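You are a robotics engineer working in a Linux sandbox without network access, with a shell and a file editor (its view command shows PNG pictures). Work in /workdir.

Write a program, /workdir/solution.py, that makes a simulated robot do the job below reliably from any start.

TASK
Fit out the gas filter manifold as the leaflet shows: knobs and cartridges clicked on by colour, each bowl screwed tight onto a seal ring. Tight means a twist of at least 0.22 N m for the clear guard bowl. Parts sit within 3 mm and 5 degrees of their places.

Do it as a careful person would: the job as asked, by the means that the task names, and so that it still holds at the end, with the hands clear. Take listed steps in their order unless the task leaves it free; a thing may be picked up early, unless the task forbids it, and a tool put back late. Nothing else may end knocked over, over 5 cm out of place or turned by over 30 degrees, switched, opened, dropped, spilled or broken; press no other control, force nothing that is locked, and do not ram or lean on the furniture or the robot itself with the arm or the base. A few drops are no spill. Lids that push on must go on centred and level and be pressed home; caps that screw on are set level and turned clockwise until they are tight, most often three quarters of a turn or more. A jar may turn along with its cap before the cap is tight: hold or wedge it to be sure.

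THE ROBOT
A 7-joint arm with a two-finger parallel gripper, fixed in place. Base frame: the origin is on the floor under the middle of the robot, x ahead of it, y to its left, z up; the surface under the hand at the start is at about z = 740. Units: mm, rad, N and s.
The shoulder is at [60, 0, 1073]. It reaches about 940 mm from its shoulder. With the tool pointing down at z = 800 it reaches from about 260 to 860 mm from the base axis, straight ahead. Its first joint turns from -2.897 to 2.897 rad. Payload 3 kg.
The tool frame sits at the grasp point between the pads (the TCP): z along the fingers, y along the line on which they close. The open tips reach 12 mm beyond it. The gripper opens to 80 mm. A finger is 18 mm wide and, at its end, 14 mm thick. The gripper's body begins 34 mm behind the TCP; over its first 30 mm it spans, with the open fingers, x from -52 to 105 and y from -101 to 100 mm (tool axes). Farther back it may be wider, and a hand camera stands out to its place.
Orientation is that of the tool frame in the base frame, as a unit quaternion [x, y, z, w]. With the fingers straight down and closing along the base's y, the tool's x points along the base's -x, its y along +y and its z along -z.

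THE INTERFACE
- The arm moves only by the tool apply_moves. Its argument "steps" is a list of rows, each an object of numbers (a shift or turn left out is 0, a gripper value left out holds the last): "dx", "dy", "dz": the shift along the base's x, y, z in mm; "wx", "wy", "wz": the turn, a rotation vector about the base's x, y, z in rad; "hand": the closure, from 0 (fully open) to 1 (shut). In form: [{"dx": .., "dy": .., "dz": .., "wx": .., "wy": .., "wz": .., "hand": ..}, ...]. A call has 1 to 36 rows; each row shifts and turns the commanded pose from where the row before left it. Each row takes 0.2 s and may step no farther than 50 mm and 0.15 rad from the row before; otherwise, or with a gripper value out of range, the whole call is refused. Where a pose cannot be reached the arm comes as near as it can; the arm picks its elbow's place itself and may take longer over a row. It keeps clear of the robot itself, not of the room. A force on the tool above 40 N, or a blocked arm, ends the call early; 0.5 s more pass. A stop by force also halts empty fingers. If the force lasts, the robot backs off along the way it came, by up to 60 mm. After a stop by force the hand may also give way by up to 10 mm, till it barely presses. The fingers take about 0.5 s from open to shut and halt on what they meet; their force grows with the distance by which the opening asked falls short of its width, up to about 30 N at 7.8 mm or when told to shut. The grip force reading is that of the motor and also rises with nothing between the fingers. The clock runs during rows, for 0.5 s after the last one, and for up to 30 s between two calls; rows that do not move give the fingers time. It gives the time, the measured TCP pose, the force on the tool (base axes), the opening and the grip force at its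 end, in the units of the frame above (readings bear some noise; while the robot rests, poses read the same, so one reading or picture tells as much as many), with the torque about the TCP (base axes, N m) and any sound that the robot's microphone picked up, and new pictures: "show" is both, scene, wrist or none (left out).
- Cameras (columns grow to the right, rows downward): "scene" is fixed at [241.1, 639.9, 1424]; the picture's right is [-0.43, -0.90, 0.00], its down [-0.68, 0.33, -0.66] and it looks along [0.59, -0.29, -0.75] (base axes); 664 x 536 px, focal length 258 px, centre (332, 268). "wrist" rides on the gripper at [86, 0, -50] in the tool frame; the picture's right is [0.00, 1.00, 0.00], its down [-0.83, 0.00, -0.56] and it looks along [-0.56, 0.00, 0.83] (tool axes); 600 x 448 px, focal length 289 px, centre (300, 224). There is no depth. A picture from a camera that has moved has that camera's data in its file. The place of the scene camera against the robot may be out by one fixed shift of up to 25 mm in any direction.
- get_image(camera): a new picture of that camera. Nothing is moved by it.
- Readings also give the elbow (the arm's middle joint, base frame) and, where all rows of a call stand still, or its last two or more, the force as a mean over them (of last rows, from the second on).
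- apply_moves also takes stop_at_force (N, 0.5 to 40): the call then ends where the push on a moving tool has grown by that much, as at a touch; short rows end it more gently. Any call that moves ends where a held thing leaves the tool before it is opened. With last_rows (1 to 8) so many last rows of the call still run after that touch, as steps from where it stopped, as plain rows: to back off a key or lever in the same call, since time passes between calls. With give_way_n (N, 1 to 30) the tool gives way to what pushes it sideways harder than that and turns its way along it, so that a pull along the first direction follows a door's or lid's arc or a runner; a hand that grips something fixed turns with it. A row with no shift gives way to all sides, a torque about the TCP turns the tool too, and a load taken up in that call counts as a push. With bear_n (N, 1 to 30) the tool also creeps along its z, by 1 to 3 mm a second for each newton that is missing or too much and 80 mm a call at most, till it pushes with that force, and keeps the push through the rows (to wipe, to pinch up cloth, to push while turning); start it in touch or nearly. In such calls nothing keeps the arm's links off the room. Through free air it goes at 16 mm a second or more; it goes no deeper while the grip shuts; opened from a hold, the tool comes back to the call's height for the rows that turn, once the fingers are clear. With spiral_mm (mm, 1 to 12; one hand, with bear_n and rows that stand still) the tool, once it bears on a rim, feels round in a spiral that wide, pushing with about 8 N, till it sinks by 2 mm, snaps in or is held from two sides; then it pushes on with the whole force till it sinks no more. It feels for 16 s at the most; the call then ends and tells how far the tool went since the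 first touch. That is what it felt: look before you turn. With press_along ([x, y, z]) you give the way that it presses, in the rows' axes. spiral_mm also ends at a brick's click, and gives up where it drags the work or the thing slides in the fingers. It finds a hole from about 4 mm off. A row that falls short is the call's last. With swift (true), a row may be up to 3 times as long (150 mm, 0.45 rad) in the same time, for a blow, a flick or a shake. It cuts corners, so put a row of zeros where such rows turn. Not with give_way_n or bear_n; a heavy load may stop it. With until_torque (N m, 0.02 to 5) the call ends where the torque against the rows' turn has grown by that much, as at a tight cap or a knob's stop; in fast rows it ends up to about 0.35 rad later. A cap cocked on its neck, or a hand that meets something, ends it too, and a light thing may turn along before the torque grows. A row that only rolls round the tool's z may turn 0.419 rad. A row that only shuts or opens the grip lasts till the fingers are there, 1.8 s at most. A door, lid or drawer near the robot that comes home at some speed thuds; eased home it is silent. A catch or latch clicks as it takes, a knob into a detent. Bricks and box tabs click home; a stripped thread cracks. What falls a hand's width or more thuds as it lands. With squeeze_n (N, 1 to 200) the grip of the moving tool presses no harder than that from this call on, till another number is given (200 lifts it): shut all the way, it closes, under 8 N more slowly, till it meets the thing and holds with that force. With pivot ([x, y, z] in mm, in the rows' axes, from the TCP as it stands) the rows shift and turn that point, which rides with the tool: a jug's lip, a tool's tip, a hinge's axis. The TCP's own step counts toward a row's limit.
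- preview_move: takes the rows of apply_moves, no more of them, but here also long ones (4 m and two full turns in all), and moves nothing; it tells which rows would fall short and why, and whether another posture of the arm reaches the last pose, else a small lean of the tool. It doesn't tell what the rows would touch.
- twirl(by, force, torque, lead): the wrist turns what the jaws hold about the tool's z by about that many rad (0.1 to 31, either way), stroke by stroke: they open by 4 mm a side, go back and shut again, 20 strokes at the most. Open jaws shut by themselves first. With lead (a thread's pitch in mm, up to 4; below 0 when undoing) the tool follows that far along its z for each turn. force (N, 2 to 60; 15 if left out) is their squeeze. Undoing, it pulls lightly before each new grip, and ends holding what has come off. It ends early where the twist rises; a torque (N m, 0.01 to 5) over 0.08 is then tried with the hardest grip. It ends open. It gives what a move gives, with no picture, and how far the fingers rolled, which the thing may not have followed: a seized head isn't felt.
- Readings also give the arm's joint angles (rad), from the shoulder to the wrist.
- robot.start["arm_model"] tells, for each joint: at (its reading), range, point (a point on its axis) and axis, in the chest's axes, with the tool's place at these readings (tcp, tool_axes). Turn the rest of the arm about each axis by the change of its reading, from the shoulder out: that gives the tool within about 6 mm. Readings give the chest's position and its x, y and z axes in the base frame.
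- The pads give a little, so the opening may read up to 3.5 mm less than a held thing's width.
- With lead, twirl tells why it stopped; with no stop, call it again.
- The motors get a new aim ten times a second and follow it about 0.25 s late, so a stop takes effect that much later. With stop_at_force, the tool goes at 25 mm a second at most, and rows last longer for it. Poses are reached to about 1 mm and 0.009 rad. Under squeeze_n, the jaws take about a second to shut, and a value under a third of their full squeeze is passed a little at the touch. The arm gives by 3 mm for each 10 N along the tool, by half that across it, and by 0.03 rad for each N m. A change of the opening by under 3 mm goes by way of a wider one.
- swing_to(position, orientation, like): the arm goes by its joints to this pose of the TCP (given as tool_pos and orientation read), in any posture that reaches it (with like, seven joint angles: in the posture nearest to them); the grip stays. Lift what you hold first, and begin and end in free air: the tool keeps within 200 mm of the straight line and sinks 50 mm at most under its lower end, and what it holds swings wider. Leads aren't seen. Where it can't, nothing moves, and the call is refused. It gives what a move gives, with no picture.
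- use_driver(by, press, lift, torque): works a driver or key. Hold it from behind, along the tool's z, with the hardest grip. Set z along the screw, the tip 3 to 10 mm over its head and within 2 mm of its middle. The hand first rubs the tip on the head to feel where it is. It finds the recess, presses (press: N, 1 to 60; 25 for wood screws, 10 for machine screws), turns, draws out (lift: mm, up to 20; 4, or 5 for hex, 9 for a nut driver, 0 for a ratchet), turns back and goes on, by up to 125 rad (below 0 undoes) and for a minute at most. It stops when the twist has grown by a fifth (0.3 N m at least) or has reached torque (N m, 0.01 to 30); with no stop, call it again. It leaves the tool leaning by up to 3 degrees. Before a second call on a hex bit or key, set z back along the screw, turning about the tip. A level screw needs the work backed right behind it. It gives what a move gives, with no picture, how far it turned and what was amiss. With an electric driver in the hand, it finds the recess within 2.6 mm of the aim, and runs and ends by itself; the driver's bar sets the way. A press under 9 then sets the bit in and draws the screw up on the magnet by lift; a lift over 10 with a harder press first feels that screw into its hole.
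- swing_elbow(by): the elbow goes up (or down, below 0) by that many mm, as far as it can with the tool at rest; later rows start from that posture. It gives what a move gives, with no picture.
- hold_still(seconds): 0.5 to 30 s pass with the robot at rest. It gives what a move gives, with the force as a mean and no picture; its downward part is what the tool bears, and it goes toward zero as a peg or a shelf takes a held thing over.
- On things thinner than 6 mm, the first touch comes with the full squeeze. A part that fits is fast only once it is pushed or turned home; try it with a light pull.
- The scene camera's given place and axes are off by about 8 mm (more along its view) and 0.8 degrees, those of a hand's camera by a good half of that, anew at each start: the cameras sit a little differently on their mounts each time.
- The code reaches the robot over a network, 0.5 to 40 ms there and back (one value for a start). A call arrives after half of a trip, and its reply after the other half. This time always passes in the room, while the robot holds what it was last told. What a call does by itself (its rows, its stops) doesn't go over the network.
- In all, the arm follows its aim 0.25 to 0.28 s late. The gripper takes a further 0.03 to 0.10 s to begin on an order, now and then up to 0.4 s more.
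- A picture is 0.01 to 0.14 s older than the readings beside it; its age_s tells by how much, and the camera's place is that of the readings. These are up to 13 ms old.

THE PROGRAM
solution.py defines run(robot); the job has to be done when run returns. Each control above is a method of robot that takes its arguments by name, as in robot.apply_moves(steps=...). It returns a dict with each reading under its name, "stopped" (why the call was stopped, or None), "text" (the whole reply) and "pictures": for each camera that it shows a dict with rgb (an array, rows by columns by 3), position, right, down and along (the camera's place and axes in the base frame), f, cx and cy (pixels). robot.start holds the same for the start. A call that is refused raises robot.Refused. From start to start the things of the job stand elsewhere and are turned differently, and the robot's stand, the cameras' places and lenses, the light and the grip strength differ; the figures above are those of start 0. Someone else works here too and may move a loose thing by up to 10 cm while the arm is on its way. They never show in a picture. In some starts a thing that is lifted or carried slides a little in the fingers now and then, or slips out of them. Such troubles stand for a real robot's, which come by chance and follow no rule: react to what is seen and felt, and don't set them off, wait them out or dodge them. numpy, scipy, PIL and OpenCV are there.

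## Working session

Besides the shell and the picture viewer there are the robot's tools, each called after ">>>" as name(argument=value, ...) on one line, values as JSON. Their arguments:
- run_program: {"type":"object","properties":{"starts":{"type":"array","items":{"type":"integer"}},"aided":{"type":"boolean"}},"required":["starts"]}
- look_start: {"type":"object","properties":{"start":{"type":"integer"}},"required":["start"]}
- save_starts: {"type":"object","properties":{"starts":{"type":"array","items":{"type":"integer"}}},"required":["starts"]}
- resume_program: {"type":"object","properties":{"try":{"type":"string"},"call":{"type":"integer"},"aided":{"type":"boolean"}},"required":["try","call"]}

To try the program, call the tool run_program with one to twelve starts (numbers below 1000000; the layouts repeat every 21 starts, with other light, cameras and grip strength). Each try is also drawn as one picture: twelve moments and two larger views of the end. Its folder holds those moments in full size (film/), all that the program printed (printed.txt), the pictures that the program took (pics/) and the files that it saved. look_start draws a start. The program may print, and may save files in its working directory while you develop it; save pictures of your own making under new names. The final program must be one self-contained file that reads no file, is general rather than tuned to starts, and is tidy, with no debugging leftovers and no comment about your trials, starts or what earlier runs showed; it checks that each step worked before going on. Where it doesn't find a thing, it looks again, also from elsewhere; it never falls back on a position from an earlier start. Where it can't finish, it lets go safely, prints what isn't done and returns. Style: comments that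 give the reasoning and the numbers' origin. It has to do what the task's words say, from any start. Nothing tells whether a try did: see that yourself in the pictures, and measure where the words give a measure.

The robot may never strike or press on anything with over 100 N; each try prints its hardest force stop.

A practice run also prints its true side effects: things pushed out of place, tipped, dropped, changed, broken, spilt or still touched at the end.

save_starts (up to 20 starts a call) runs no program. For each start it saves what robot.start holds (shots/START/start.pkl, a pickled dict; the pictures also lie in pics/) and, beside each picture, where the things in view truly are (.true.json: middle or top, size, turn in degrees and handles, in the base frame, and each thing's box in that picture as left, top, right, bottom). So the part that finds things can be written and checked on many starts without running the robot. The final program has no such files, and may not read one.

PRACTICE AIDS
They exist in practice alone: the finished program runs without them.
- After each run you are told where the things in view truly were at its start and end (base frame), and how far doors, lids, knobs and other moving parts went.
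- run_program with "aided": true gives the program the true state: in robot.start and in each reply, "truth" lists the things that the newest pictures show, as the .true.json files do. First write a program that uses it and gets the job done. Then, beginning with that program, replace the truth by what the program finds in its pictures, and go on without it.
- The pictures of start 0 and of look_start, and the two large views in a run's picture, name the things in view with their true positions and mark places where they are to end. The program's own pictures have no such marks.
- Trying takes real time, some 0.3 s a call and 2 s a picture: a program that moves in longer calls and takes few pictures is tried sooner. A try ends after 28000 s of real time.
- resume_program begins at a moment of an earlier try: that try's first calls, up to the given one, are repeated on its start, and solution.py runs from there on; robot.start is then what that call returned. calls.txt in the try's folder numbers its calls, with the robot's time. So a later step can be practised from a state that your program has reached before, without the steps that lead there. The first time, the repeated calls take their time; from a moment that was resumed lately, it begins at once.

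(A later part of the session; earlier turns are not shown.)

```bash
cd /workdir && cat src/4_shapes.py src/5_find.py
```

```text
# ---------------------------------------------------------------------------
# The things, as measured in close pictures and with the fingers
# ---------------------------------------------------------------------------

STATIONS = {"green": -88.0, "orange": 0.0, "blue": 88.0}  # along the manifold's y
STEM_ROW, PORT_ROW = -36.0, 25.0                          # along its x, away from the robot
DECK = 26.0                                               # the height of its body

# For each kind of part, in the leaflet's order: its row, the height of its underside when it is
# home, and how far above that it first has to pass over its stem, boss or nipple.
SEATS = {"knob": (STEM_ROW, DECK + 6, 10), "ring": (PORT_ROW, DECK, 12),
         "cartridge": (PORT_ROW, DECK + 12, 10), "bowl": (PORT_ROW, DECK + 4, 8)}


class Shape:
    """The edges by which a thing shows in a picture, and the solids that it fills.

    Its frame stands in the middle of its underside. Each edge point lies on a level circle,
    at an angle that may depend on where the eye is: so one list gives the outline of a
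    drum from any side. A straight edge is a row of circles without radius.
    """

    def __init__(self, kind, colour=None):
        self.kind, self.colour = kind, colour
        self.marks, self.drums, self.slabs = [], [], []

    def mark(self, shade, centre, radius, angle, spread=0, follows=0, upright=0, axial=0, face=0, sign=1, erect=0):
        """Edge points at angle + spread * (angle to the silhouette) + follows * (angle to the eye).

        upright: the edge runs along the axis. axial: it bounds the shade at its top (1) or bottom (-1).
        face: it shows only from above (1) or below (-1). erect: only while the thing stands (1) or lies (-1).
        sign: the shade is inside the circle (1), outside it (-1), or on it with no edge there (0).
        """
        columns = (*centre, radius, angle, spread, follows, upright, axial, face, sign, erect, SHADES.index(shade))
        self.marks = np.array([*self.marks, *np.stack(np.broadcast_arrays(*np.atleast_1d(*columns)), 1)])

    def circle(self, shade, height, radius, count, at=(0, 0), **options):
        self.mark(shade, (*at, height), radius, np.arange(count) * 2 * np.pi / count, **options)

    def band(self, shade, low, high, radius, count, free=(), at=(0, 0), **options):
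        """The outline of a drum; free lists its ends (-1, 1) that no other drum covers."""
        along = (np.arange(count) + 0.5) / count * 2 - 1
        for end, height in ((-1, low), (1, high)):
            centre = (*at, height)
            self.mark(shade, centre, radius, 0, along, follows=1, axial=end, face=-end * (end in free), **options)
            if end in free:
                self.mark(shade, centre, radius, np.pi * (1 + along), -along, follows=1, face=end, **options)
        for height in span(low, high, max(6, (high - low) / 8))[1:-1]:
            self.mark(shade, (*at, height), radius, 0, [-1, 1], follows=1, upright=1, **options)

    def rectangle(self, shade, height, half_x, half_y):
        for side in (0, 1):
            sign, along = 1 - 2 * side, np.linspace(-0.92, 0.92, 12)
            self.mark(shade, (sign * half_x, along * half_y, height), 0, side * np.pi)
            self.mark(shade, (along[::2] * half_x, sign * half_y, height), 0, sign * np.pi / 2)
        self.slabs.append((0, half_x, half_y, height))

    def outline(self, p, R, eye):
        """For rows of poses: edge points, their outward normals square to the sight, and which show."""
        centres = self.marks[:, :3]
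        radius, angle, spread, follows, upright, axial, face, sign, _, _ = self.marks[:, 3:].T
        to_eye = np.einsum("kj,kji->ki", eye - p, R)[:, None] - centres
        distance = np.maximum(norm(to_eye[..., :2]), 1e-6)
        angle = (angle + spread * np.arccos(np.minimum(radius / distance, 1))
                 + follows * np.arctan2(to_eye[..., 1], to_eye[..., 0]))
        cos, sin, zero = np.cos(angle), np.sin(angle), np.zeros_like(angle)
        radial = np.stack([cos, sin, zero], -1)
        tangent = np.where(upright[:, None] > 0, UP, np.stack([-sin, cos, zero], -1))
        normals = unit(np.cross(tangent, to_eye - radius[:, None] * radial))
        outward = np.where(axial != 0, axial * normals[..., 2], sign * np.sum(normals * radial, -1))
        shown = (face * to_eye[..., 2] >= 0) & ((distance > 1.3 * radius) | (upright + np.abs(axial) == 0))
        back = R.transpose(0, 2, 1)
        points = p[:, None] + (centres + radius[:, None] * radial) @ back
        return points, np.sign(outward)[..., None] * normals @ back, shown & self.suits(R)

    def suits(self, R):
        """Which marks belong to each row's posture."""
        return np.outer(np.abs(R[:, 2, 2]) - 0.75, self.marks[:, -2]) >= 0

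    def usual(self, R):
        """The marks that show from above: the measure against which a pose's edges are counted."""
        return self.suits(R) & (self.marks[:, -4] >= 0)

    @property
    def shades(self):
        return self.marks[:, -1].astype(int)

    def round(self, length, radius):
        """Declares the shape a part: one drum round its axis."""
        self.length, self.radius = length, radius
        self.drums.append((0, 0, 0, length, radius))
        return self


def knob(colour):
    shape = Shape("knob", colour)
    shape.band(colour, 0, 16.5, 12, 9, free=(-1, 1))
    shape.circle("white", 17, 6, 12, face=1)
    return shape.round(17, 12.5)


def cartridge(colour):
    shape = Shape("cartridge", colour)
    shape.band(colour, 0, 16, 13, 7, free=(-1,))
    shape.band(colour, 78, 95, 13, 7, free=(1,))
    shape.band("white", 56, 73, 12.4, 5)
    for height in (8, 87):
        shape.circle(colour, height, 4, 4, sign=0)
    return shape.round(95, 13)


def ring():
    shape = Shape("ring")
    shape.band("black", 0, 4, 21.5, 12, free=(-1, 1))
    shape.circle("black", 4, 17, 20, face=1, sign=-1)
    shape.circle("black", 0, 17, 20, face=-1, sign=-1)
    return shape.round(4, 21.5)


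def bowl():
    """The collar is a mirror: it shines only where it faces up."""
    shape = Shape("bowl")
    shape.band("black", 101, 119, 21, 12, free=(-1, 1))
    shape.band("grey", 0, 14, 22.5, 6, free=(-1, 1), erect=1)
    for height, face in ((14, 1), (0, -1)):
        shape.circle("white", height, 22, 10, face=face, erect=1)
        shape.circle("white", height, 17.3, 10, face=face, sign=-1, erect=1)
    for height, end in ((14, 1), (0, -1)):
        shape.mark("white", (0, 0, height), 22.5, 0, span(-0.6, 0.6, 0.12), follows=1, axial=end, erect=-1)
    for height in span(25, 90, 16):
        shape.mark("grey", (0, 0, height), 20, 0, [-1, 1], follows=1, upright=1, erect=-1)
    return shape.round(119, 22.5)


def manifold():
    shape = Shape("manifold")
    shape.rectangle("white", DECK, 57.3, 134.9)
    shape.slabs.append((PORT_ROW, 9, 165, 22))  # the gas fittings at its ends
    for colour, y in STATIONS.items():
        shape.circle(colour, DECK + 0.3, 17.8, 24, at=(STEM_ROW, y))
        shape.band("brass", DECK + 1, DECK + 12, 16.4, 6, free=(-1, 1), at=(PORT_ROW, y))
        shape.drums += [(STEM_ROW, y, DECK, DECK + 6, 8), (STEM_ROW, y, DECK, DECK + 16, 3),
                        (PORT_ROW, y, DECK, DECK + 12, 16.4), (PORT_ROW, y, DECK, DECK + 22, 4)]
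    return shape


def board(row, radius, height):
    """A board with three studs in a row: cartridge pegs or ring pedestals."""
    shape = Shape("board")
    shape.rectangle("grey", 10, 85, 110)
    shape.drums += [(row, y, 10, height, radius) for y in (-74, 0, 74)]
    return shape


class Thing:
    """A shape at the pose where it is believed to be."""

    def __init__(self, shape, p, R, seat=None):
        self.shape, self.p, self.R = shape, p, R
        self.standing = False  # squarely on a level support
        self.seat = seat       # once fitted: its place in the manifold's frame
        self.views = []        # close pictures that bear its pose out
        self.misses = 0        # tries in a row at its seat that failed

    def __str__(self):
        return " ".join(filter(None, (self.shape.colour, self.shape.kind)))

    @property
    def axis(self):
        return self.R[:, 2]

    @property
    def middle(self):
        return self.at(0, 0, self.shape.length / 2)

    def at(self, x, y, z):
        return self.p + self.R @ [x, y, z]

    def skin(self, step):
        return self.p + drum_skin(0, self.shape.length, self.shape.radius, step) @ self.R.T

    def covers(self, points, margin):
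        """Which points lie in a part, or within the margin of it."""
        local = (points - self.p) @ self.R
        return ((norm(local[..., :2]) < self.shape.radius + margin)
                & (np.abs(local[..., 2] - self.shape.length / 2) < self.shape.length / 2 + margin))

    def hides(self, points, eye):
        """Which points lie behind a part, seen from the eye."""
        rays = unit(points - eye)
        nearest = rays @ (self.middle - eye)
        depths = nearest[:, None] + span(-1, 1, 0.1) * np.hypot(self.shape.length / 2, self.shape.radius)
        in_front = depths < norm(points - eye)[:, None]
        return (self.covers(eye + rays[:, None] * depths[..., None], 1.5) & in_front).any(1)


def drum_skin(low, high, radius, step):
    """Points on the side and the ends of an upright drum."""
    angle, height = grid(span(0, 2 * np.pi, step / max(radius, 1)), span(low, high, step)).T
    ends = grid(span(-radius, radius, step), span(-radius, radius, step), [low, high])
    return np.r_[np.c_[radius * np.cos(angle), radius * np.sin(angle), height], ends[norm(ends[:, :2]) < radius]]


def lowest(shape, p, axis):
    """Height of a part's lowest point, for rows of poses."""
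    rise = axis[..., 2]
    return p[..., 2] + np.minimum(rise, 0) * shape.length - shape.radius * np.sqrt(np.maximum(1 - rise ** 2, 0))


# ---------------------------------------------------------------------------
# Finding things in pictures: seeds, then a coarse search, then a fit to the edges
# ---------------------------------------------------------------------------

def likeness(shape, p, R, views, reach, others=()):
    """Mean edge contrast of rows of poses: near 1 for a plain sight of the thing, 0 for none."""
    total, seen, usual = np.zeros(len(p)), np.zeros(len(p)), shape.usual(R)
    for view in views:
        points, normals, shown = shape.outline(p, R, view.eye)
        contrast, in_sight = view.contrast(points, normals, shape.shades, reach)
        for other in others:
            in_sight = in_sight & ~other.hides(points[0], view.eye)
        # A mark that the pose turns away counts 0.4: less than one found, more than one missed.
        total += np.sum(((contrast - 0.4) * shown + 0.4 * usual) * in_sight, 1)
        seen += np.sum(usual * in_sight, 1)
    return total / np.maximum(seen, 0.5 * len(views) * usual.sum(1))  # a glimpse of a corner proves little


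def seeds(views, shade, plan, heights, size, floor):
    """Middles of blobs of about that size above the floor that show the shade from all sides; the best first."""
    # Black begins above the boards' grey; the colours are full at 1.5.
    low, high = (2.2, 3.2) if shade == "black" else (0.1, 1.0)
    total, count = np.zeros((2, len(heights), plan.size, plan.size), np.float32)
    for view in views:
        image = np.float32(np.dstack([ramp(view.maps[SHADES.index(shade)] / FULL, low, high) * view.open, view.open]))
        for layer, height in enumerate(heights):
            laid = view.on_plane(image, plan, height)
            total[layer] += laid[..., 0]
            count[layer] += laid[..., 1]
    agreed = (total / np.maximum(count, min(3, len(views)))) ** 2 * (heights[:, None, None] > floor)
    blur = size / plan.cell / 4
    blobs = ndimage.gaussian_filter(agreed, blur, mode=("constant" if len(heights) > 1 else "nearest", "nearest", "nearest"))
    blobs -= ndimage.gaussian_filter(blobs, (0, 3 * blur, 3 * blur))
    cells = np.argwhere((blobs == ndimage.maximum_filter(blobs, 5)) & (blobs > 0.02))
    cells = cells[np.argsort(-blobs[tuple(cells.T)])]
    return np.c_[plan.points(cells[:, 1:]), heights[cells[:, 0]]]


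def climb(score, p, R, pivot, spread, random):
    """Improves rows of poses by breeding the best. spread: mm and rad, each about the base's axes."""
    for size in (1, 0.8, 0.6, 0.45, 0.3, 0.2, 0):
        scores = score(p, R, max(2.0, 4.5 * size))
        best = np.argsort(-scores)[:10]
        if size == 0:
            return scores[best[0]], p[best[0]], R[best[0]]
        parents = np.repeat(best, 9)
        step = random.normal(size=(len(parents), 6)) * spread * size
        step[::9] = 0
        centres = p[parents] + R[parents] @ pivot + step[:, :3]
        R = turn(step[:, 3:]) @ R[parents]
        p = centres - R @ pivot


def nearest_views(point, views):
    return sorted((view for view in views if view.sees(point)), key=lambda view: norm(view.eye - point))[:6]


def search_part(shape, seed, views, random):
    """The best pose of a part with its coloured or black piece near a seed, and its likeness."""
    views = nearest_views(seed, views)
    anchors = {"cartridge": (8, 40, 87), "bowl": (110,)}.get(shape.kind, (shape.length / 2,))
    tilt = min(7 / shape.length, 0.2)
    level = yawed(random.uniform(0, 2 * np.pi, 300))[:, 0]
    # Standing comes first and gets a bonus: a free pose fits stray edges a little better.
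    postures = [(np.tile(UP, (120, 1)), 0, 0.09), (unit(level + random.normal(size=(300, 1)) * 0.1 * UP), tilt, 0),
                (unit(random.normal(size=(300, 3))), tilt, 0), (np.tile(-UP, (60, 1)), 0, 0)]

    def score(p, R, reach):
        return likeness(shape, p, R, views, reach) * (lowest(shape, p, R[:, :, 2]) > TABLE - 3)

    found = [(0, None)]
    for axes, tilt, bonus in postures:
        axes = axes if shape.kind != "ring" else axes[axes[:, 2] > 0.5]  # a ring has no top or bottom
        p = seed + random.normal(size=axes.shape) * shape.radius / 4 - random.choice(anchors, (len(axes), 1)) * axes
        sunk = TABLE - lowest(shape, p, axes)
        p[:, 2] += np.maximum(sunk, 0)
        resting = (sunk < 15) & (sunk > -55)  # nothing to rest on is higher than the manifold's nipples
        if len(views) > 2 and resting.sum() > 5:
            R = frame_along(axes[resting])
            value, p, R = climb(score, p[resting], R, UP * shape.length / 2, [3, 3, 3, tilt, tilt, tilt], random)
            found.append((value + bonus, Thing(shape, p, R)))
            found[-1][1].standing = bonus > 0
    return max(found, key=lambda pair: pair[0])


def leeway(shift, twist, axes=np.eye(3)):
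    """How far a pose may be out along and about three axes, as the columns of a 6 x 6 matrix."""
    return np.kron(np.eye(2), axes) * np.r_[np.broadcast_to(shift, 3), np.broadcast_to(twist, 3)]


def fit(thing, views, freedom, others=(), pivot=np.zeros(3), reaches=(6, 4, 3, 2, 2), mount=None):
    """Moves a thing within its leeway till its outline lies on the edges in the pictures.

    Given a mount, the camera's mounting error is solved for as well and written into it.
    Returns, for each view, the share of the outline that found an edge within a pixel.
    """
    start, R, shape = thing.at(*pivot), thing.R, thing.shape
    if mount is not None:
        freedom = block_diag(freedom, leeway(8, 0.015))  # the task's figures for a camera's error
    x = np.zeros(freedom.shape[1])
    for reach in reaches:
        rows, misses, weights, shares = [], [], [], []
        for view in views:
            points, normals, shown = (a[0] for a in shape.outline(thing.p[None], thing.R[None], view.eye))
            shown &= view.sees(points) & normals.any(1)
            for other in others:
                shown &= ~other.hides(points, view.eye)
            offset, weight, scale = view.edges(points, normals, shape.shades, reach)
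            row = np.c_[normals, np.cross(points - thing.at(*pivot), normals)]
            if mount is not None:
                row = np.c_[row, -normals @ view.axes, -np.cross(points - view.eye, normals) @ view.axes]
            rows.append(row @ freedom * scale[:, None])
            misses.append(offset * scale)
            weights.append(weight * shown)
            shares.append(np.sum((weights[-1] > 0.2) & (np.abs(misses[-1]) < 1)) / max(shown.sum(), 12))
        rows, misses, weights = map(np.concatenate, (rows, misses, weights))
        step, trust = np.zeros_like(x), weights
        for _ in range(4):  # edges count as good to half a pixel; stray ones fade out
            weighted = rows.T * trust / 0.5 ** 2
            step = np.linalg.solve(weighted @ rows + np.eye(len(x)), weighted @ misses - x)
            trust = weights / (1 + ((misses - rows @ step) / (0.25 * reach)) ** 2)
        x = x + step
        change = freedom @ x
        thing.R = turn(change[3:6]) @ R
        thing.p = start + change[:3] - thing.R @ pivot
        if mount is not None:
            mount += (freedom @ step)[6:]
            for view in views:
                view.remount(mount)
    return np.array(shares)


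def search_slide(part, view, pads):
    """How far a held part has slid down between the pads. One picture tells that to about 2 mm; less counts as 0."""
    shifts = np.outer(span(-4, 24, 0.5), unit(pads * pads[2] - UP))
    score = likeness(part.shape, part.p + shifts, np.tile(part.R, (len(shifts), 1, 1)), [view], 1.5) - 0.004 * norm(shifts)
    return shifts[score.argmax()] * (score.max() > max(0.35, score[norm(shifts) < 1.6].max() + 0.05))


def search_manifold(view, random):
    """The manifold in one picture, from any of its coloured discs, with its likeness."""
    shape, plan = manifold(), Plan(view.eye, 700, 4)
    yaws, found = yawed(np.arange(0, 2 * np.pi, 0.04)), [(0, None)]
    for colour, y in STATIONS.items():
        for seed in seeds([view], colour, plan, np.array([TABLE + DECK]), 36, TABLE)[:4]:
            # The height stays free, since the camera's place is not yet known well.
            value, p, R = climb(lambda p, R, reach: likeness(shape, p, R, [view], reach),
                                seed - yaws @ [STEM_ROW, y, DECK], yaws, UP * DECK, [3, 3, 4, 0, 0, 0.02], random)
            found.append((value, Thing(shape, p, R)))
    return max(found, key=lambda pair: pair[0])
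```

```bash
cd /workdir && cat src/6_scene.py src/7_hand.py
```

```text
# ---------------------------------------------------------------------------
# What is where on the table
# ---------------------------------------------------------------------------

# The least likeness, from three sides or more, that tells a part from its look-alikes: an empty
# pedestal or a board's dark edge from a ring, a coloured disc from a knob. Long parts hide one another more.
PLAIN = {"knob": 0.65, "ring": 0.62, "cartridge": 0.5, "bowl": 0.5}


def distance_to(mask, plan):
    return cv2.distanceTransform(np.uint8(~mask), cv2.DIST_L2, 5) * plan.cell


class Scene:
    """The manifold, the boards and the parts, and a height map of all that the hand could hit."""

    def __init__(self, manifold_, random):
        self.manifold, self.random = manifold_, random
        self.plan = Plan(manifold_.p, 760, 2)
        self.boards, self.parts = [], []
        self.failures = []        # hand poses that did not work out
        self.heaps = TABLE + 130  # till the table is mapped, a bowl may stand anywhere

    def others(self, part):
        return [other for other in self.parts if other is not part]

    def loose(self):
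        return [part for part in self.parts if not part.seat]

    def free_seats(self, kind):
        """The places, by colour and in the manifold's frame, that still lack a part of this kind."""
        seats = {colour: (SEATS[kind][0], y, SEATS[kind][1]) for colour, y in STATIONS.items()}
        return {colour: seat for colour, seat in seats.items() if all(part.seat != seat for part in self.parts)}

    def move_fitted(self):
        """Fitted parts go along with the manifold."""
        for part in self.parts:
            if part.seat:
                part.p, part.R = self.manifold.at(*part.seat), self.manifold.R

    def in_the_way(self, part):
        """On the manifold, or lying so near its ports that the palm will not pass the fitted cartridges."""
        x, y, _ = ((part.p + np.outer([0, 0.5, 1], part.shape.length * part.axis) - self.manifold.p) @ self.manifold.R).T
        over = (np.abs(x) < 58 + part.shape.radius) & (np.abs(y) < 135 + part.shape.radius)
        return over.any() or (not part.standing and np.hypot(x[1] - PORT_ROW, max(abs(y[1]) - 88, 0)) < 150)

    def likeness(self, thing, views):
        return likeness(thing.shape, thing.p[None], thing.R[None], views, 2.5, self.others(thing))[0]

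    def seems_reversed(self, part, views):
        """A knob or cartridge has much the same outline either way up; its white dot or label tells."""
        if not part.shape.colour:
            return False
        p, R = np.array([part.p, part.at(0, 0, part.shape.length)]), np.array([part.R, part.R @ DOWN])
        held, reversed_ = likeness(part.shape, p, R, views, 2.5, self.others(part))
        return reversed_ > held + 0.06

    def is_home(self, part, views):
        """Whether the pictures show a part at its seat, and not short of it."""
        if part.shape.kind != "ring":  # unclicked or unscrewed, it would stand 6 mm higher
            home, high = likeness(part.shape, part.p + np.outer([0, 6], UP), np.array([part.R] * 2), views, 2)
            return home > max(high, 0.3)
        # A ring's boss hides its far side. So its near side must be black, and no spot
        # over the boss's rim black from all sides, as it is where the ring has caught.
        sides = yawed(np.arange(24) * np.pi / 12)[:, 0]
        seat = part.p + 19.3 * sides + 2.5 * UP
        over = np.concatenate([part.p + radius * sides + height * UP for radius, height in grid([14, 16, 18], [13, 15])])
        near = [view.black(seat)[view.sees(seat) & (sides @ unit(view.eye - part.p) > 0.15)] for view in views]
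        caught = np.all([view.black(over) | ~view.sees(over) for view in views], 0)
        return sum(map(len, near)) > 15 and np.concatenate(near).mean() > 0.75 and caught.sum() < 6

    def map_table(self, views):
        """Finds the boards, the table's extent, and whatever else stands on it."""
        plan = self.plan
        bare = np.sort([view.on_plane(view.bare * view.open, plan, TABLE) for view in views], 0)
        bare = ndimage.binary_opening(bare[-1] / 2 + bare[-2] / 2 > 110, plan.disc(4))
        patches, _ = ndimage.label(bare)
        bare = patches == 1 + np.argmax(np.bincount(patches[bare] - 1))
        hull = cv2.convexHull(np.argwhere(bare)[:, ::-1].astype(np.int32))
        self.table = cv2.fillConvexPoly(np.zeros(bare.shape, np.uint8), hull, 1) > 0
        self.boards = self.find_boards(views, self.table & ~bare)
        known = self.ground() > TABLE
        # Anything wider than a part is a heap: the leaflet, a tub. A heap is taken as 85 mm
        # high at its edge (a tub's wall) and as steep as the leaflet, up to the leaflet's top.
        strange = self.table & ~bare & (distance_to(known, plan) > 6)
        heaps = distance_to(distance_to(~strange, plan) > 32, plan) < 34
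        self.into_heap = distance_to(self.table & ~heaps, plan) * heaps
        self.heaps = TABLE + heaps * np.minimum(85 + 2 * self.into_heap, 275)
        self.bare = bare

    def find_boards(self, views, covered):
        """The two wide, dark patches; the one beyond the manifold's blue end carries the rings."""
        plan = self.plan
        dark, count = sum(view.on_plane(np.float32(np.dstack([
            (view.maps[SHADES.index("black")] > FULL * 1.2) & view.open, view.open])), plan, TABLE + 10)
            for view in views).transpose(2, 0, 1)
        patch = cv2.blur(np.float32(covered & (dark > 0.5 * count)), (int(170 / plan.cell),) * 2)
        shape, boards = board(0, 0, 0), []
        while len(boards) < 2 and patch.max() > 0.4:
            cell = np.unravel_index(cv2.GaussianBlur(patch, (0, 0), 10).argmax(), patch.shape)
            patch[norm(np.indices(patch.shape).T - cell).T * plan.cell < 220] = 0
            seed = np.r_[plan.points(np.array(cell)), TABLE]
            near = sorted(views, key=lambda view: norm(view.eye - seed))[:5]
            R = np.tile(yawed(span(-1.5, 1.5, 0.06)) @ self.manifold.R, (12, 1, 1))
            p = seed + self.random.normal(size=(len(R), 3)) * [8, 8, 0]
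            value, p, R = climb(lambda p, R, reach: likeness(shape, p, R, near, 2 * reach),
                                p, R, np.zeros(3), [8, 8, 0, 0, 0, 0.05], self.random)
            with_rings = (p - self.manifold.p) @ self.manifold.R[:, 1] > 0
            boards.append(Thing(board(-38, 20, 18) if with_rings else board(42, 3, 19), p, R))
            fit(boards[-1], near, leeway([5, 5, 0], [0, 0, 0.03]))
        return boards

    def find_parts(self, shape, count, views):
        """Adds up to so many parts of a shape, the plainest first."""
        def taken(point):
            return any(part.covers(point, 5) for part in self.parts)

        for seat in self.free_seats("ring").values() if shape.kind == "ring" else ():
            part = Thing(shape, self.manifold.at(*seat), self.manifold.R, seat)
            if count and not taken(part.middle) and self.is_home(part, views):  # a ring can fall into place
                self.parts.append(part)
                count -= 1
        plan = Plan(self.manifold.p, 700, 5)
        cells = self.plan.cells(plan.points(np.indices((plan.size,) * 2).transpose(1, 2, 0)))
        floor = np.where(self.table & (self.into_heap < 25), self.ground(), np.inf)[cells]
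        size = {"ring": 44, "bowl": 30}.get(shape.kind, 20)
        heights = TABLE + np.arange(2, 140 if shape.length > 50 else 70, plan.cell)
        found = []
        for seed in seeds(views, shape.colour or "black", plan, heights, size, floor):
            plain = [part for value, part in found if value > 0.7]
            if len(plain) >= count or len(found) > count + 7:
                break
            if not taken(seed) and not any(part.covers(seed, 5) for part in plain):
                found.append(search_part(shape, seed, views, self.random))
        for value, part in sorted(found, key=lambda pair: -pair[0]):
            if count and value > 0.55 and not taken(part.middle):
                self.refine(part, views)
                seeing = nearest_views(part.middle, views)
                if len(seeing) > 2 and self.likeness(part, seeing) > PLAIN[shape.kind]:
                    self.parts.append(part)
                    count -= 1

    def refine(self, part, views):
        """Fits a loose part to the pictures that show it. One that stands takes the height of its support."""
        shape, others = part.shape, self.others(part)
        views = [view for view in views if view.sees(part.middle)] or views
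        if not part.standing:
            fit(part, views, leeway(3, min(0.2, 6 / shape.length)), others, UP * shape.length / 2)
            return
        foot = part.p + (shape.radius - 3) * yawed(span(0, 6, 0.3))[:, 0]
        support = np.sort(self.ground()[self.plan.cells(foot)])[-6]  # the highest level under a quarter of its rim
        if abs(part.p[2] - support) > 4:  # it may hang on a stem, a nipple or a thread
            fit(part, views, leeway(3, 0), others)
        if abs(part.p[2] - support) <= 4:
            part.p[2] = support
        fit(part, views, leeway([3, 3, 0], 0), others)

    def ground(self):
        return self.relief([self.manifold, *self.boards])

    def relief(self, things):
        """Height map of the things."""
        heights = np.full((self.plan.size,) * 2, TABLE, np.float32)
        for thing in things:
            for x, half_x, half_y, top in thing.shape.slabs:
                points = grid(x + span(-half_x, half_x, 1.3), span(-half_y, half_y, 1.3), [top])
                points = thing.p + points @ thing.R.T
                np.maximum.at(heights, self.plan.cells(points), points[:, 2])
            for x, y, low, high, radius in thing.shape.drums:
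                points = thing.p + ([x, y, 0] + drum_skin(low, high, radius, 1.3)) @ thing.R.T
                np.maximum.at(heights, self.plan.cells(points), points[:, 2])
        return heights


# ---------------------------------------------------------------------------
# Choosing grips and places that keep the hand clear
# ---------------------------------------------------------------------------

GAP = 6.5     # between an open finger and the part: twice what eye and arm may be out together
HOVER = 110   # from this far above its goal the camera has the goal in the middle of the picture
CRUISE = TABLE + 160  # over the tallest thing that may have been moved: a bowl on the manifold, at 149
SPINS = yawed(np.arange(24) * np.pi / 12)

# Where the pads take a part, the best first: heights along its axis, and how far beyond
# the TCP that point lies. The tips end 12.3 beyond it, so 11.7 picks a ring off the table.
HOLDS = {"knob": ((8.5, 12, 5), (6.5, 9)), "ring": ((2,), (8.3, 9.5, 11.7)),
         "cartridge": ((82, 47, 20), (3, 7)), "bowl": ((108, 60, 30), (2, 6))}


def box_skin(low, high, step):
    points = grid(*(span(a, b, step) for a, b in zip(low, high)))
    return points[((points == low) | (points == high)).any(1)]


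# Palm, its back, a plug, the camera with its bracket and the last link, as the
# scene camera shows them. Each is taken 4 mm larger, since it swings wider than the tips.
BODY = np.concatenate([box_skin(np.subtract(low, 4), np.add(high, 4), 11) for low, high in (
    ((-24, -102, -50), (24, 102, -34)), ((-32, -104, -100), (32, 104, -50)), ((-53, -22, -70), (-20, 22, -43)),
    ((70, -20, -90), (97, 20, -45)), ((25, -20, -90), (114, 20, -55)), ((-50, -95, -170), (50, 50, -100)))])
WRIST = 50 * unit(box_skin((-1, -1, -1), (1, 1, 1), 0.7))


def hand_skin(opening):
    return np.concatenate([BODY, *(box_skin(low, high, 4) for low, high in finger_boxes(opening))])


def opening_for(shape):
    return 2 * (shape.radius + GAP)


def grips_for(shape):
    """The ways to hold a part, as its poses in the tool frame, with a cost for each.

    The pads close square to the axis; the fingers may lie at any slant to it.
    """
    grips, costs = [], []
    heights, depths = HOLDS[shape.kind]
    for slant, height, depth in grid(np.arange(-11, 13) * np.pi / 12, heights, depths):
        R = turn([0, slant, 0]) @ DOWN
        grip = Thing(shape, depth * UP - height * R[:, 2], R)
        if not grip.covers(BODY, 0).any() and (shape.kind != "ring" or abs(slant) < 0.3):
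            lever = abs(height - shape.length / 2) * abs(np.sin(slant))  # lets the weight twist it in the pads
            grips.append(grip)
            costs.append(lever / 80 + 0.1 * (depth - depths[0]) + 0.1 * (height != heights[0]))
    return grips, np.array(costs)


class Planner:
    """Judges hand poses against a height map of everything but the part being handled.

    The hand always comes and goes straight up, so a pose that is clear has a clear way too.
    """

    def __init__(self, scene, model, part=None):
        self.scene, self.model, self.plan, self.part = scene, model, scene.plan, part
        self.heights = np.maximum(scene.relief([scene.manifold, *scene.boards, *scene.others(part)]), scene.heaps)
        # Sideways room: 2 mm is needed and 6 is welcome; 14 is kept while carrying, and 30 in fast moves.
        self.widened = {room: cv2.dilate(self.heights, self.plan.disc(room)) for room in (2, 6, 14, 30)}

    def depths(self, skin, p, R, room):
        """How deep each point of a skin lies in the widened map, for rows of poses."""
        points = p[:, None] + skin @ R.transpose(0, 2, 1)
        return self.widened[room][self.plan.cells(points)] - points[..., 2]

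    def wrist_depth(self, q):
        joints = self.model.forward(q)[0]
        balls = np.stack([(joints[:, 3] + 2 * joints[:, 5]) / 3, joints[:, 5], joints[:, 6]], 1)
        points = (balls[:, :, None] + WRIST).reshape(len(q), -1, 3)
        return (self.widened[30][self.plan.cells(points)] - points[..., 2]).max(1) + 25

    def profile(self, corners, skin, room, floor=TABLE):
        """The path through corners in polar form, raised in one hump till the skin has that room all round."""
        path = np.concatenate([np.linspace(a, b, 60) for a, b in zip(corners, corners[1:])])
        p, R = self.model.pose(path)
        rise = np.max([self.depths(skin, p, R, room).max(1) + room, self.wrist_depth(self.model.solve(p, R)[0]),
                       floor - p[:, 2] - (R[:, 2] @ skin.T).min(1)], 0)
        z = ndimage.maximum_filter1d(p[:, 2] + np.maximum(rise, 0), 5, mode="nearest")
        path[:, 2] = np.minimum(np.maximum.accumulate(z), np.maximum.accumulate(z[::-1])[::-1])
        return path

    def ways(self, start, goal, skin):
        """Yields paths, the best first; with the arm drawn in only where it does not reach the direct one.

        An empty hand cruises high if it can. A part is carried low, round its neighbours
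        rather than over them, so that it would neither fall far nor off the table.
        """
        first, last = self.model.polar(*start), self.model.polar(*goal)
        drawn_in = [[end[0], 500, max(end[2], TABLE + 200), 0, 0, end[5]] for end in (first, last)]
        if self.part:
            asides = start[0] + 120 * SPINS[::2, 0]  # a little over half the palm's width
            asides = asides[distance_to(~self.scene.table, self.plan)[self.plan.cells(asides)] > 100]
            routes = [(first, last)] + [(first, self.model.polar(p, start[1]), last) for p in asides]
            yield from sorted((self.profile(route, skin, 14) for route in routes), key=self.carrying_cost)[:4]
        for floor in (TABLE,) if self.part else (CRUISE, TABLE):
            for route in ((first, last), (first, *drawn_in, last)):
                yield self.profile(route, skin, 30, floor)

    def carrying_cost(self, path):
        """The mean height, with 25 mm of way counted as one more, and a strained arm as many."""
        p, R = self.model.pose(path)
        strain = np.minimum(self.model.solve(p[::6], R[::6])[1], 3)
        return p[:, 2].mean() + norm(np.diff(p[:, :2], axis=0)).sum() / 25 + 30 * strain.max()

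    def judge(self, p, R, drop):
        """Cost of rows of hand poses. drop: how far above its pose the fingers may be stopped."""
        skin = hand_skin(opening_for(self.part.shape))
        sunk = self.depths(skin, p, R, 2).max(1)
        cost, free = np.full(len(p), np.inf), sunk < drop
        if free.any():
            p, R = p[free], R[free]
            q, strain = self.model.solve(p, R)
            crowded = sum(np.sqrt(np.sum(self.depths(skin, p, R, room) > 3, 1)) for room in (6, 14))
            cost[free] = (strain + self.model.solve(p + HOVER * UP, R)[1] + np.where(self.wrist_depth(q) > 0, np.inf, 0)
                          + crowded / 10 + 0.1 * np.maximum(sunk[free] + 2 - max(drop, 0), 0)
                          + 2 * (1 + R[:, 2, 2]) + 3 * np.abs(R[:, 2, 1]) + 0.1 * np.abs(q[:, 6]))
            for failed_p, failed_R in self.scene.failures:
                cost[free] += 2 * ((norm(p - failed_p) < 15) & (norm(rotvec(R @ failed_R.T)) < 0.4))
        return cost

    def reach(self, grips, p, R, drop):
        """For each grip (rows) and each pose of the part (columns): the least cost, and the tool's axes for it."""
        grip_p, grip_R = np.array([grip.p for grip in grips]), np.array([grip.R.T for grip in grips])
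        tool_R = (R[:, None] @ SPINS) @ grip_R[:, None, None]
        tool_p = p[:, None] - np.einsum("gksij,gj->gksi", tool_R, grip_p)
        # Beyond 0.9 rad of lean the palm comes lower than the tips; the pads close about level.
        tried = np.argwhere((tool_R[..., 2, 2] < -np.cos(0.9)) & (np.abs(tool_R[..., 2, 1]) < 0.27))
        cost = np.full(tool_p.shape[:3], np.inf)
        for first in range(0, len(tried), 400):
            some = tuple(tried[first:first + 400].T)
            cost[some] = self.judge(tool_p[some], tool_R[some], drop)
        best = cost.argmin(2)[..., None, None, None]
        return cost.min(2), np.take_along_axis(tool_R, best, 2)[:, :, 0]

    def spots(self):
        """Up to three roomy places on the bare table, half way out, where the arm is nimblest."""
        room = distance_to((self.heights > TABLE) | ~self.scene.bare, self.plan)
        points = self.plan.points(np.indices(room.shape).transpose(1, 2, 0))
        radius = norm(points - self.model.shoulder[:2])
        merit = np.minimum(room, 110) - 0.25 * np.abs(radius - 500) - 0.12 * norm(points - self.scene.manifold.p[:2])
        merit[(room < self.part.shape.length / 2 + 25) | (radius > 700)] = -np.inf
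        spots = []
        while len(spots) < 3 and np.isfinite(merit.max()):
            spots.append(np.r_[points[np.unravel_index(merit.argmax(), merit.shape)], TABLE])
            merit[norm(points - spots[-1][:2]) < 70] = -np.inf
        return np.reshape(spots, (-1, 3))

    def rests(self, spots, tilt):
        """Poses of the part on the spots, tipped by that angle toward each of twelve sides."""
        shape = self.part.shape
        axes = np.tile(SPINS[::2 if tilt else 24] @ [np.sin(tilt), 0, np.cos(tilt)], (len(spots), 1))
        p = np.repeat(spots, 12 if tilt else 1, 0) - shape.length / 2 * axes
        p[:, 2] += TABLE - lowest(shape, p, axes)
        return p, frame_along(axes)

    def stands(self, grips, spots):
        """Poses, costs and tool axes for standing the part up. A knob is so squat that it may be let go tipped."""
        tilts = (0, 0.3, 0.55) if self.part.shape.kind == "knob" else (0,)
        p, R = map(np.concatenate, zip(*(self.rests(spots, tilt) for tilt in tilts)))
        cost, tool = self.reach(grips, p, R, 5)
        return p, R, cost + 4 * angle_between(R[:, :, 2], UP), tool

    def goals(self, grips, seat):
        """Yields where the part can go, the best first: a name, its poses, and costs and tool axes by grip."""
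        if seat:
            cost, tool = self.reach(grips, seat.p[None], seat.R[None], 3)
            slant = np.array([[angle_between(grip.axis, -UP)] for grip in grips])
            yield "seat", seat.p[None], seat.R[None], cost + 4 * slant, tool
        spots = self.spots()
        yield "stand", *self.stands(grips, spots)
        if self.part.shape.kind == "ring":
            return
        # Last, it is laid so that the next grip can stand it up. From head down the hand may not turn
        # it all the way, and lets it go 0.3 rad short, to fall flat; or first takes it to where there is room.
        flat = self.rests(spots, np.pi / 2)
        next_grips = [grip for grip in grips_for(self.part.shape)[0] if angle_between(grip.axis, -UP) < 1.4]
        onward = self.stands(next_grips, spots[:1])[2].min(1, initial=np.inf, keepdims=True)
        onward = (self.reach(next_grips, *flat, -0.8)[0] + onward).min(0)
        for poses in (flat, self.rests(spots, np.pi / 2 + 0.3), self.rests(spots, np.pi)):
            cost, tool = self.reach(grips, *poses, 3)
            yield "lay", *poses, cost + onward, tool

    def choose_grip(self, seat):
        """The grip and the tool's axes that bring the part furthest toward its seat, or None."""
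        part = self.part
        grips, costs = grips_for(part.shape)
        cost, tool = self.reach(grips, part.p[None], frame_along(part.axis)[None], -0.8)
        costs, possible = costs + cost[:, 0], np.flatnonzero(np.isfinite(cost[:, 0]))
        if len(possible):
            for *_, onward, _ in self.goals([grips[k] for k in possible], seat if part.standing else None):
                total = costs[possible] + onward.min(1, initial=np.inf)
                if np.isfinite(total.min()):
                    best = possible[total.argmin()]
                    return grips[best], tool[best, 0]
        return None

    def choose_goal(self, grip, seat):
        """For the grip as it is: the goal's name, the part's pose there and the tool's axes."""
        for name, p, R, cost, tool in self.goals([grip], seat):
            if np.isfinite(cost).any():
                best = cost[0].argmin()
                return name, Thing(grip.shape, p[best], R[best]), tool[0, best]
        raise Trouble(f"there is no place to put the {self.part}")
```

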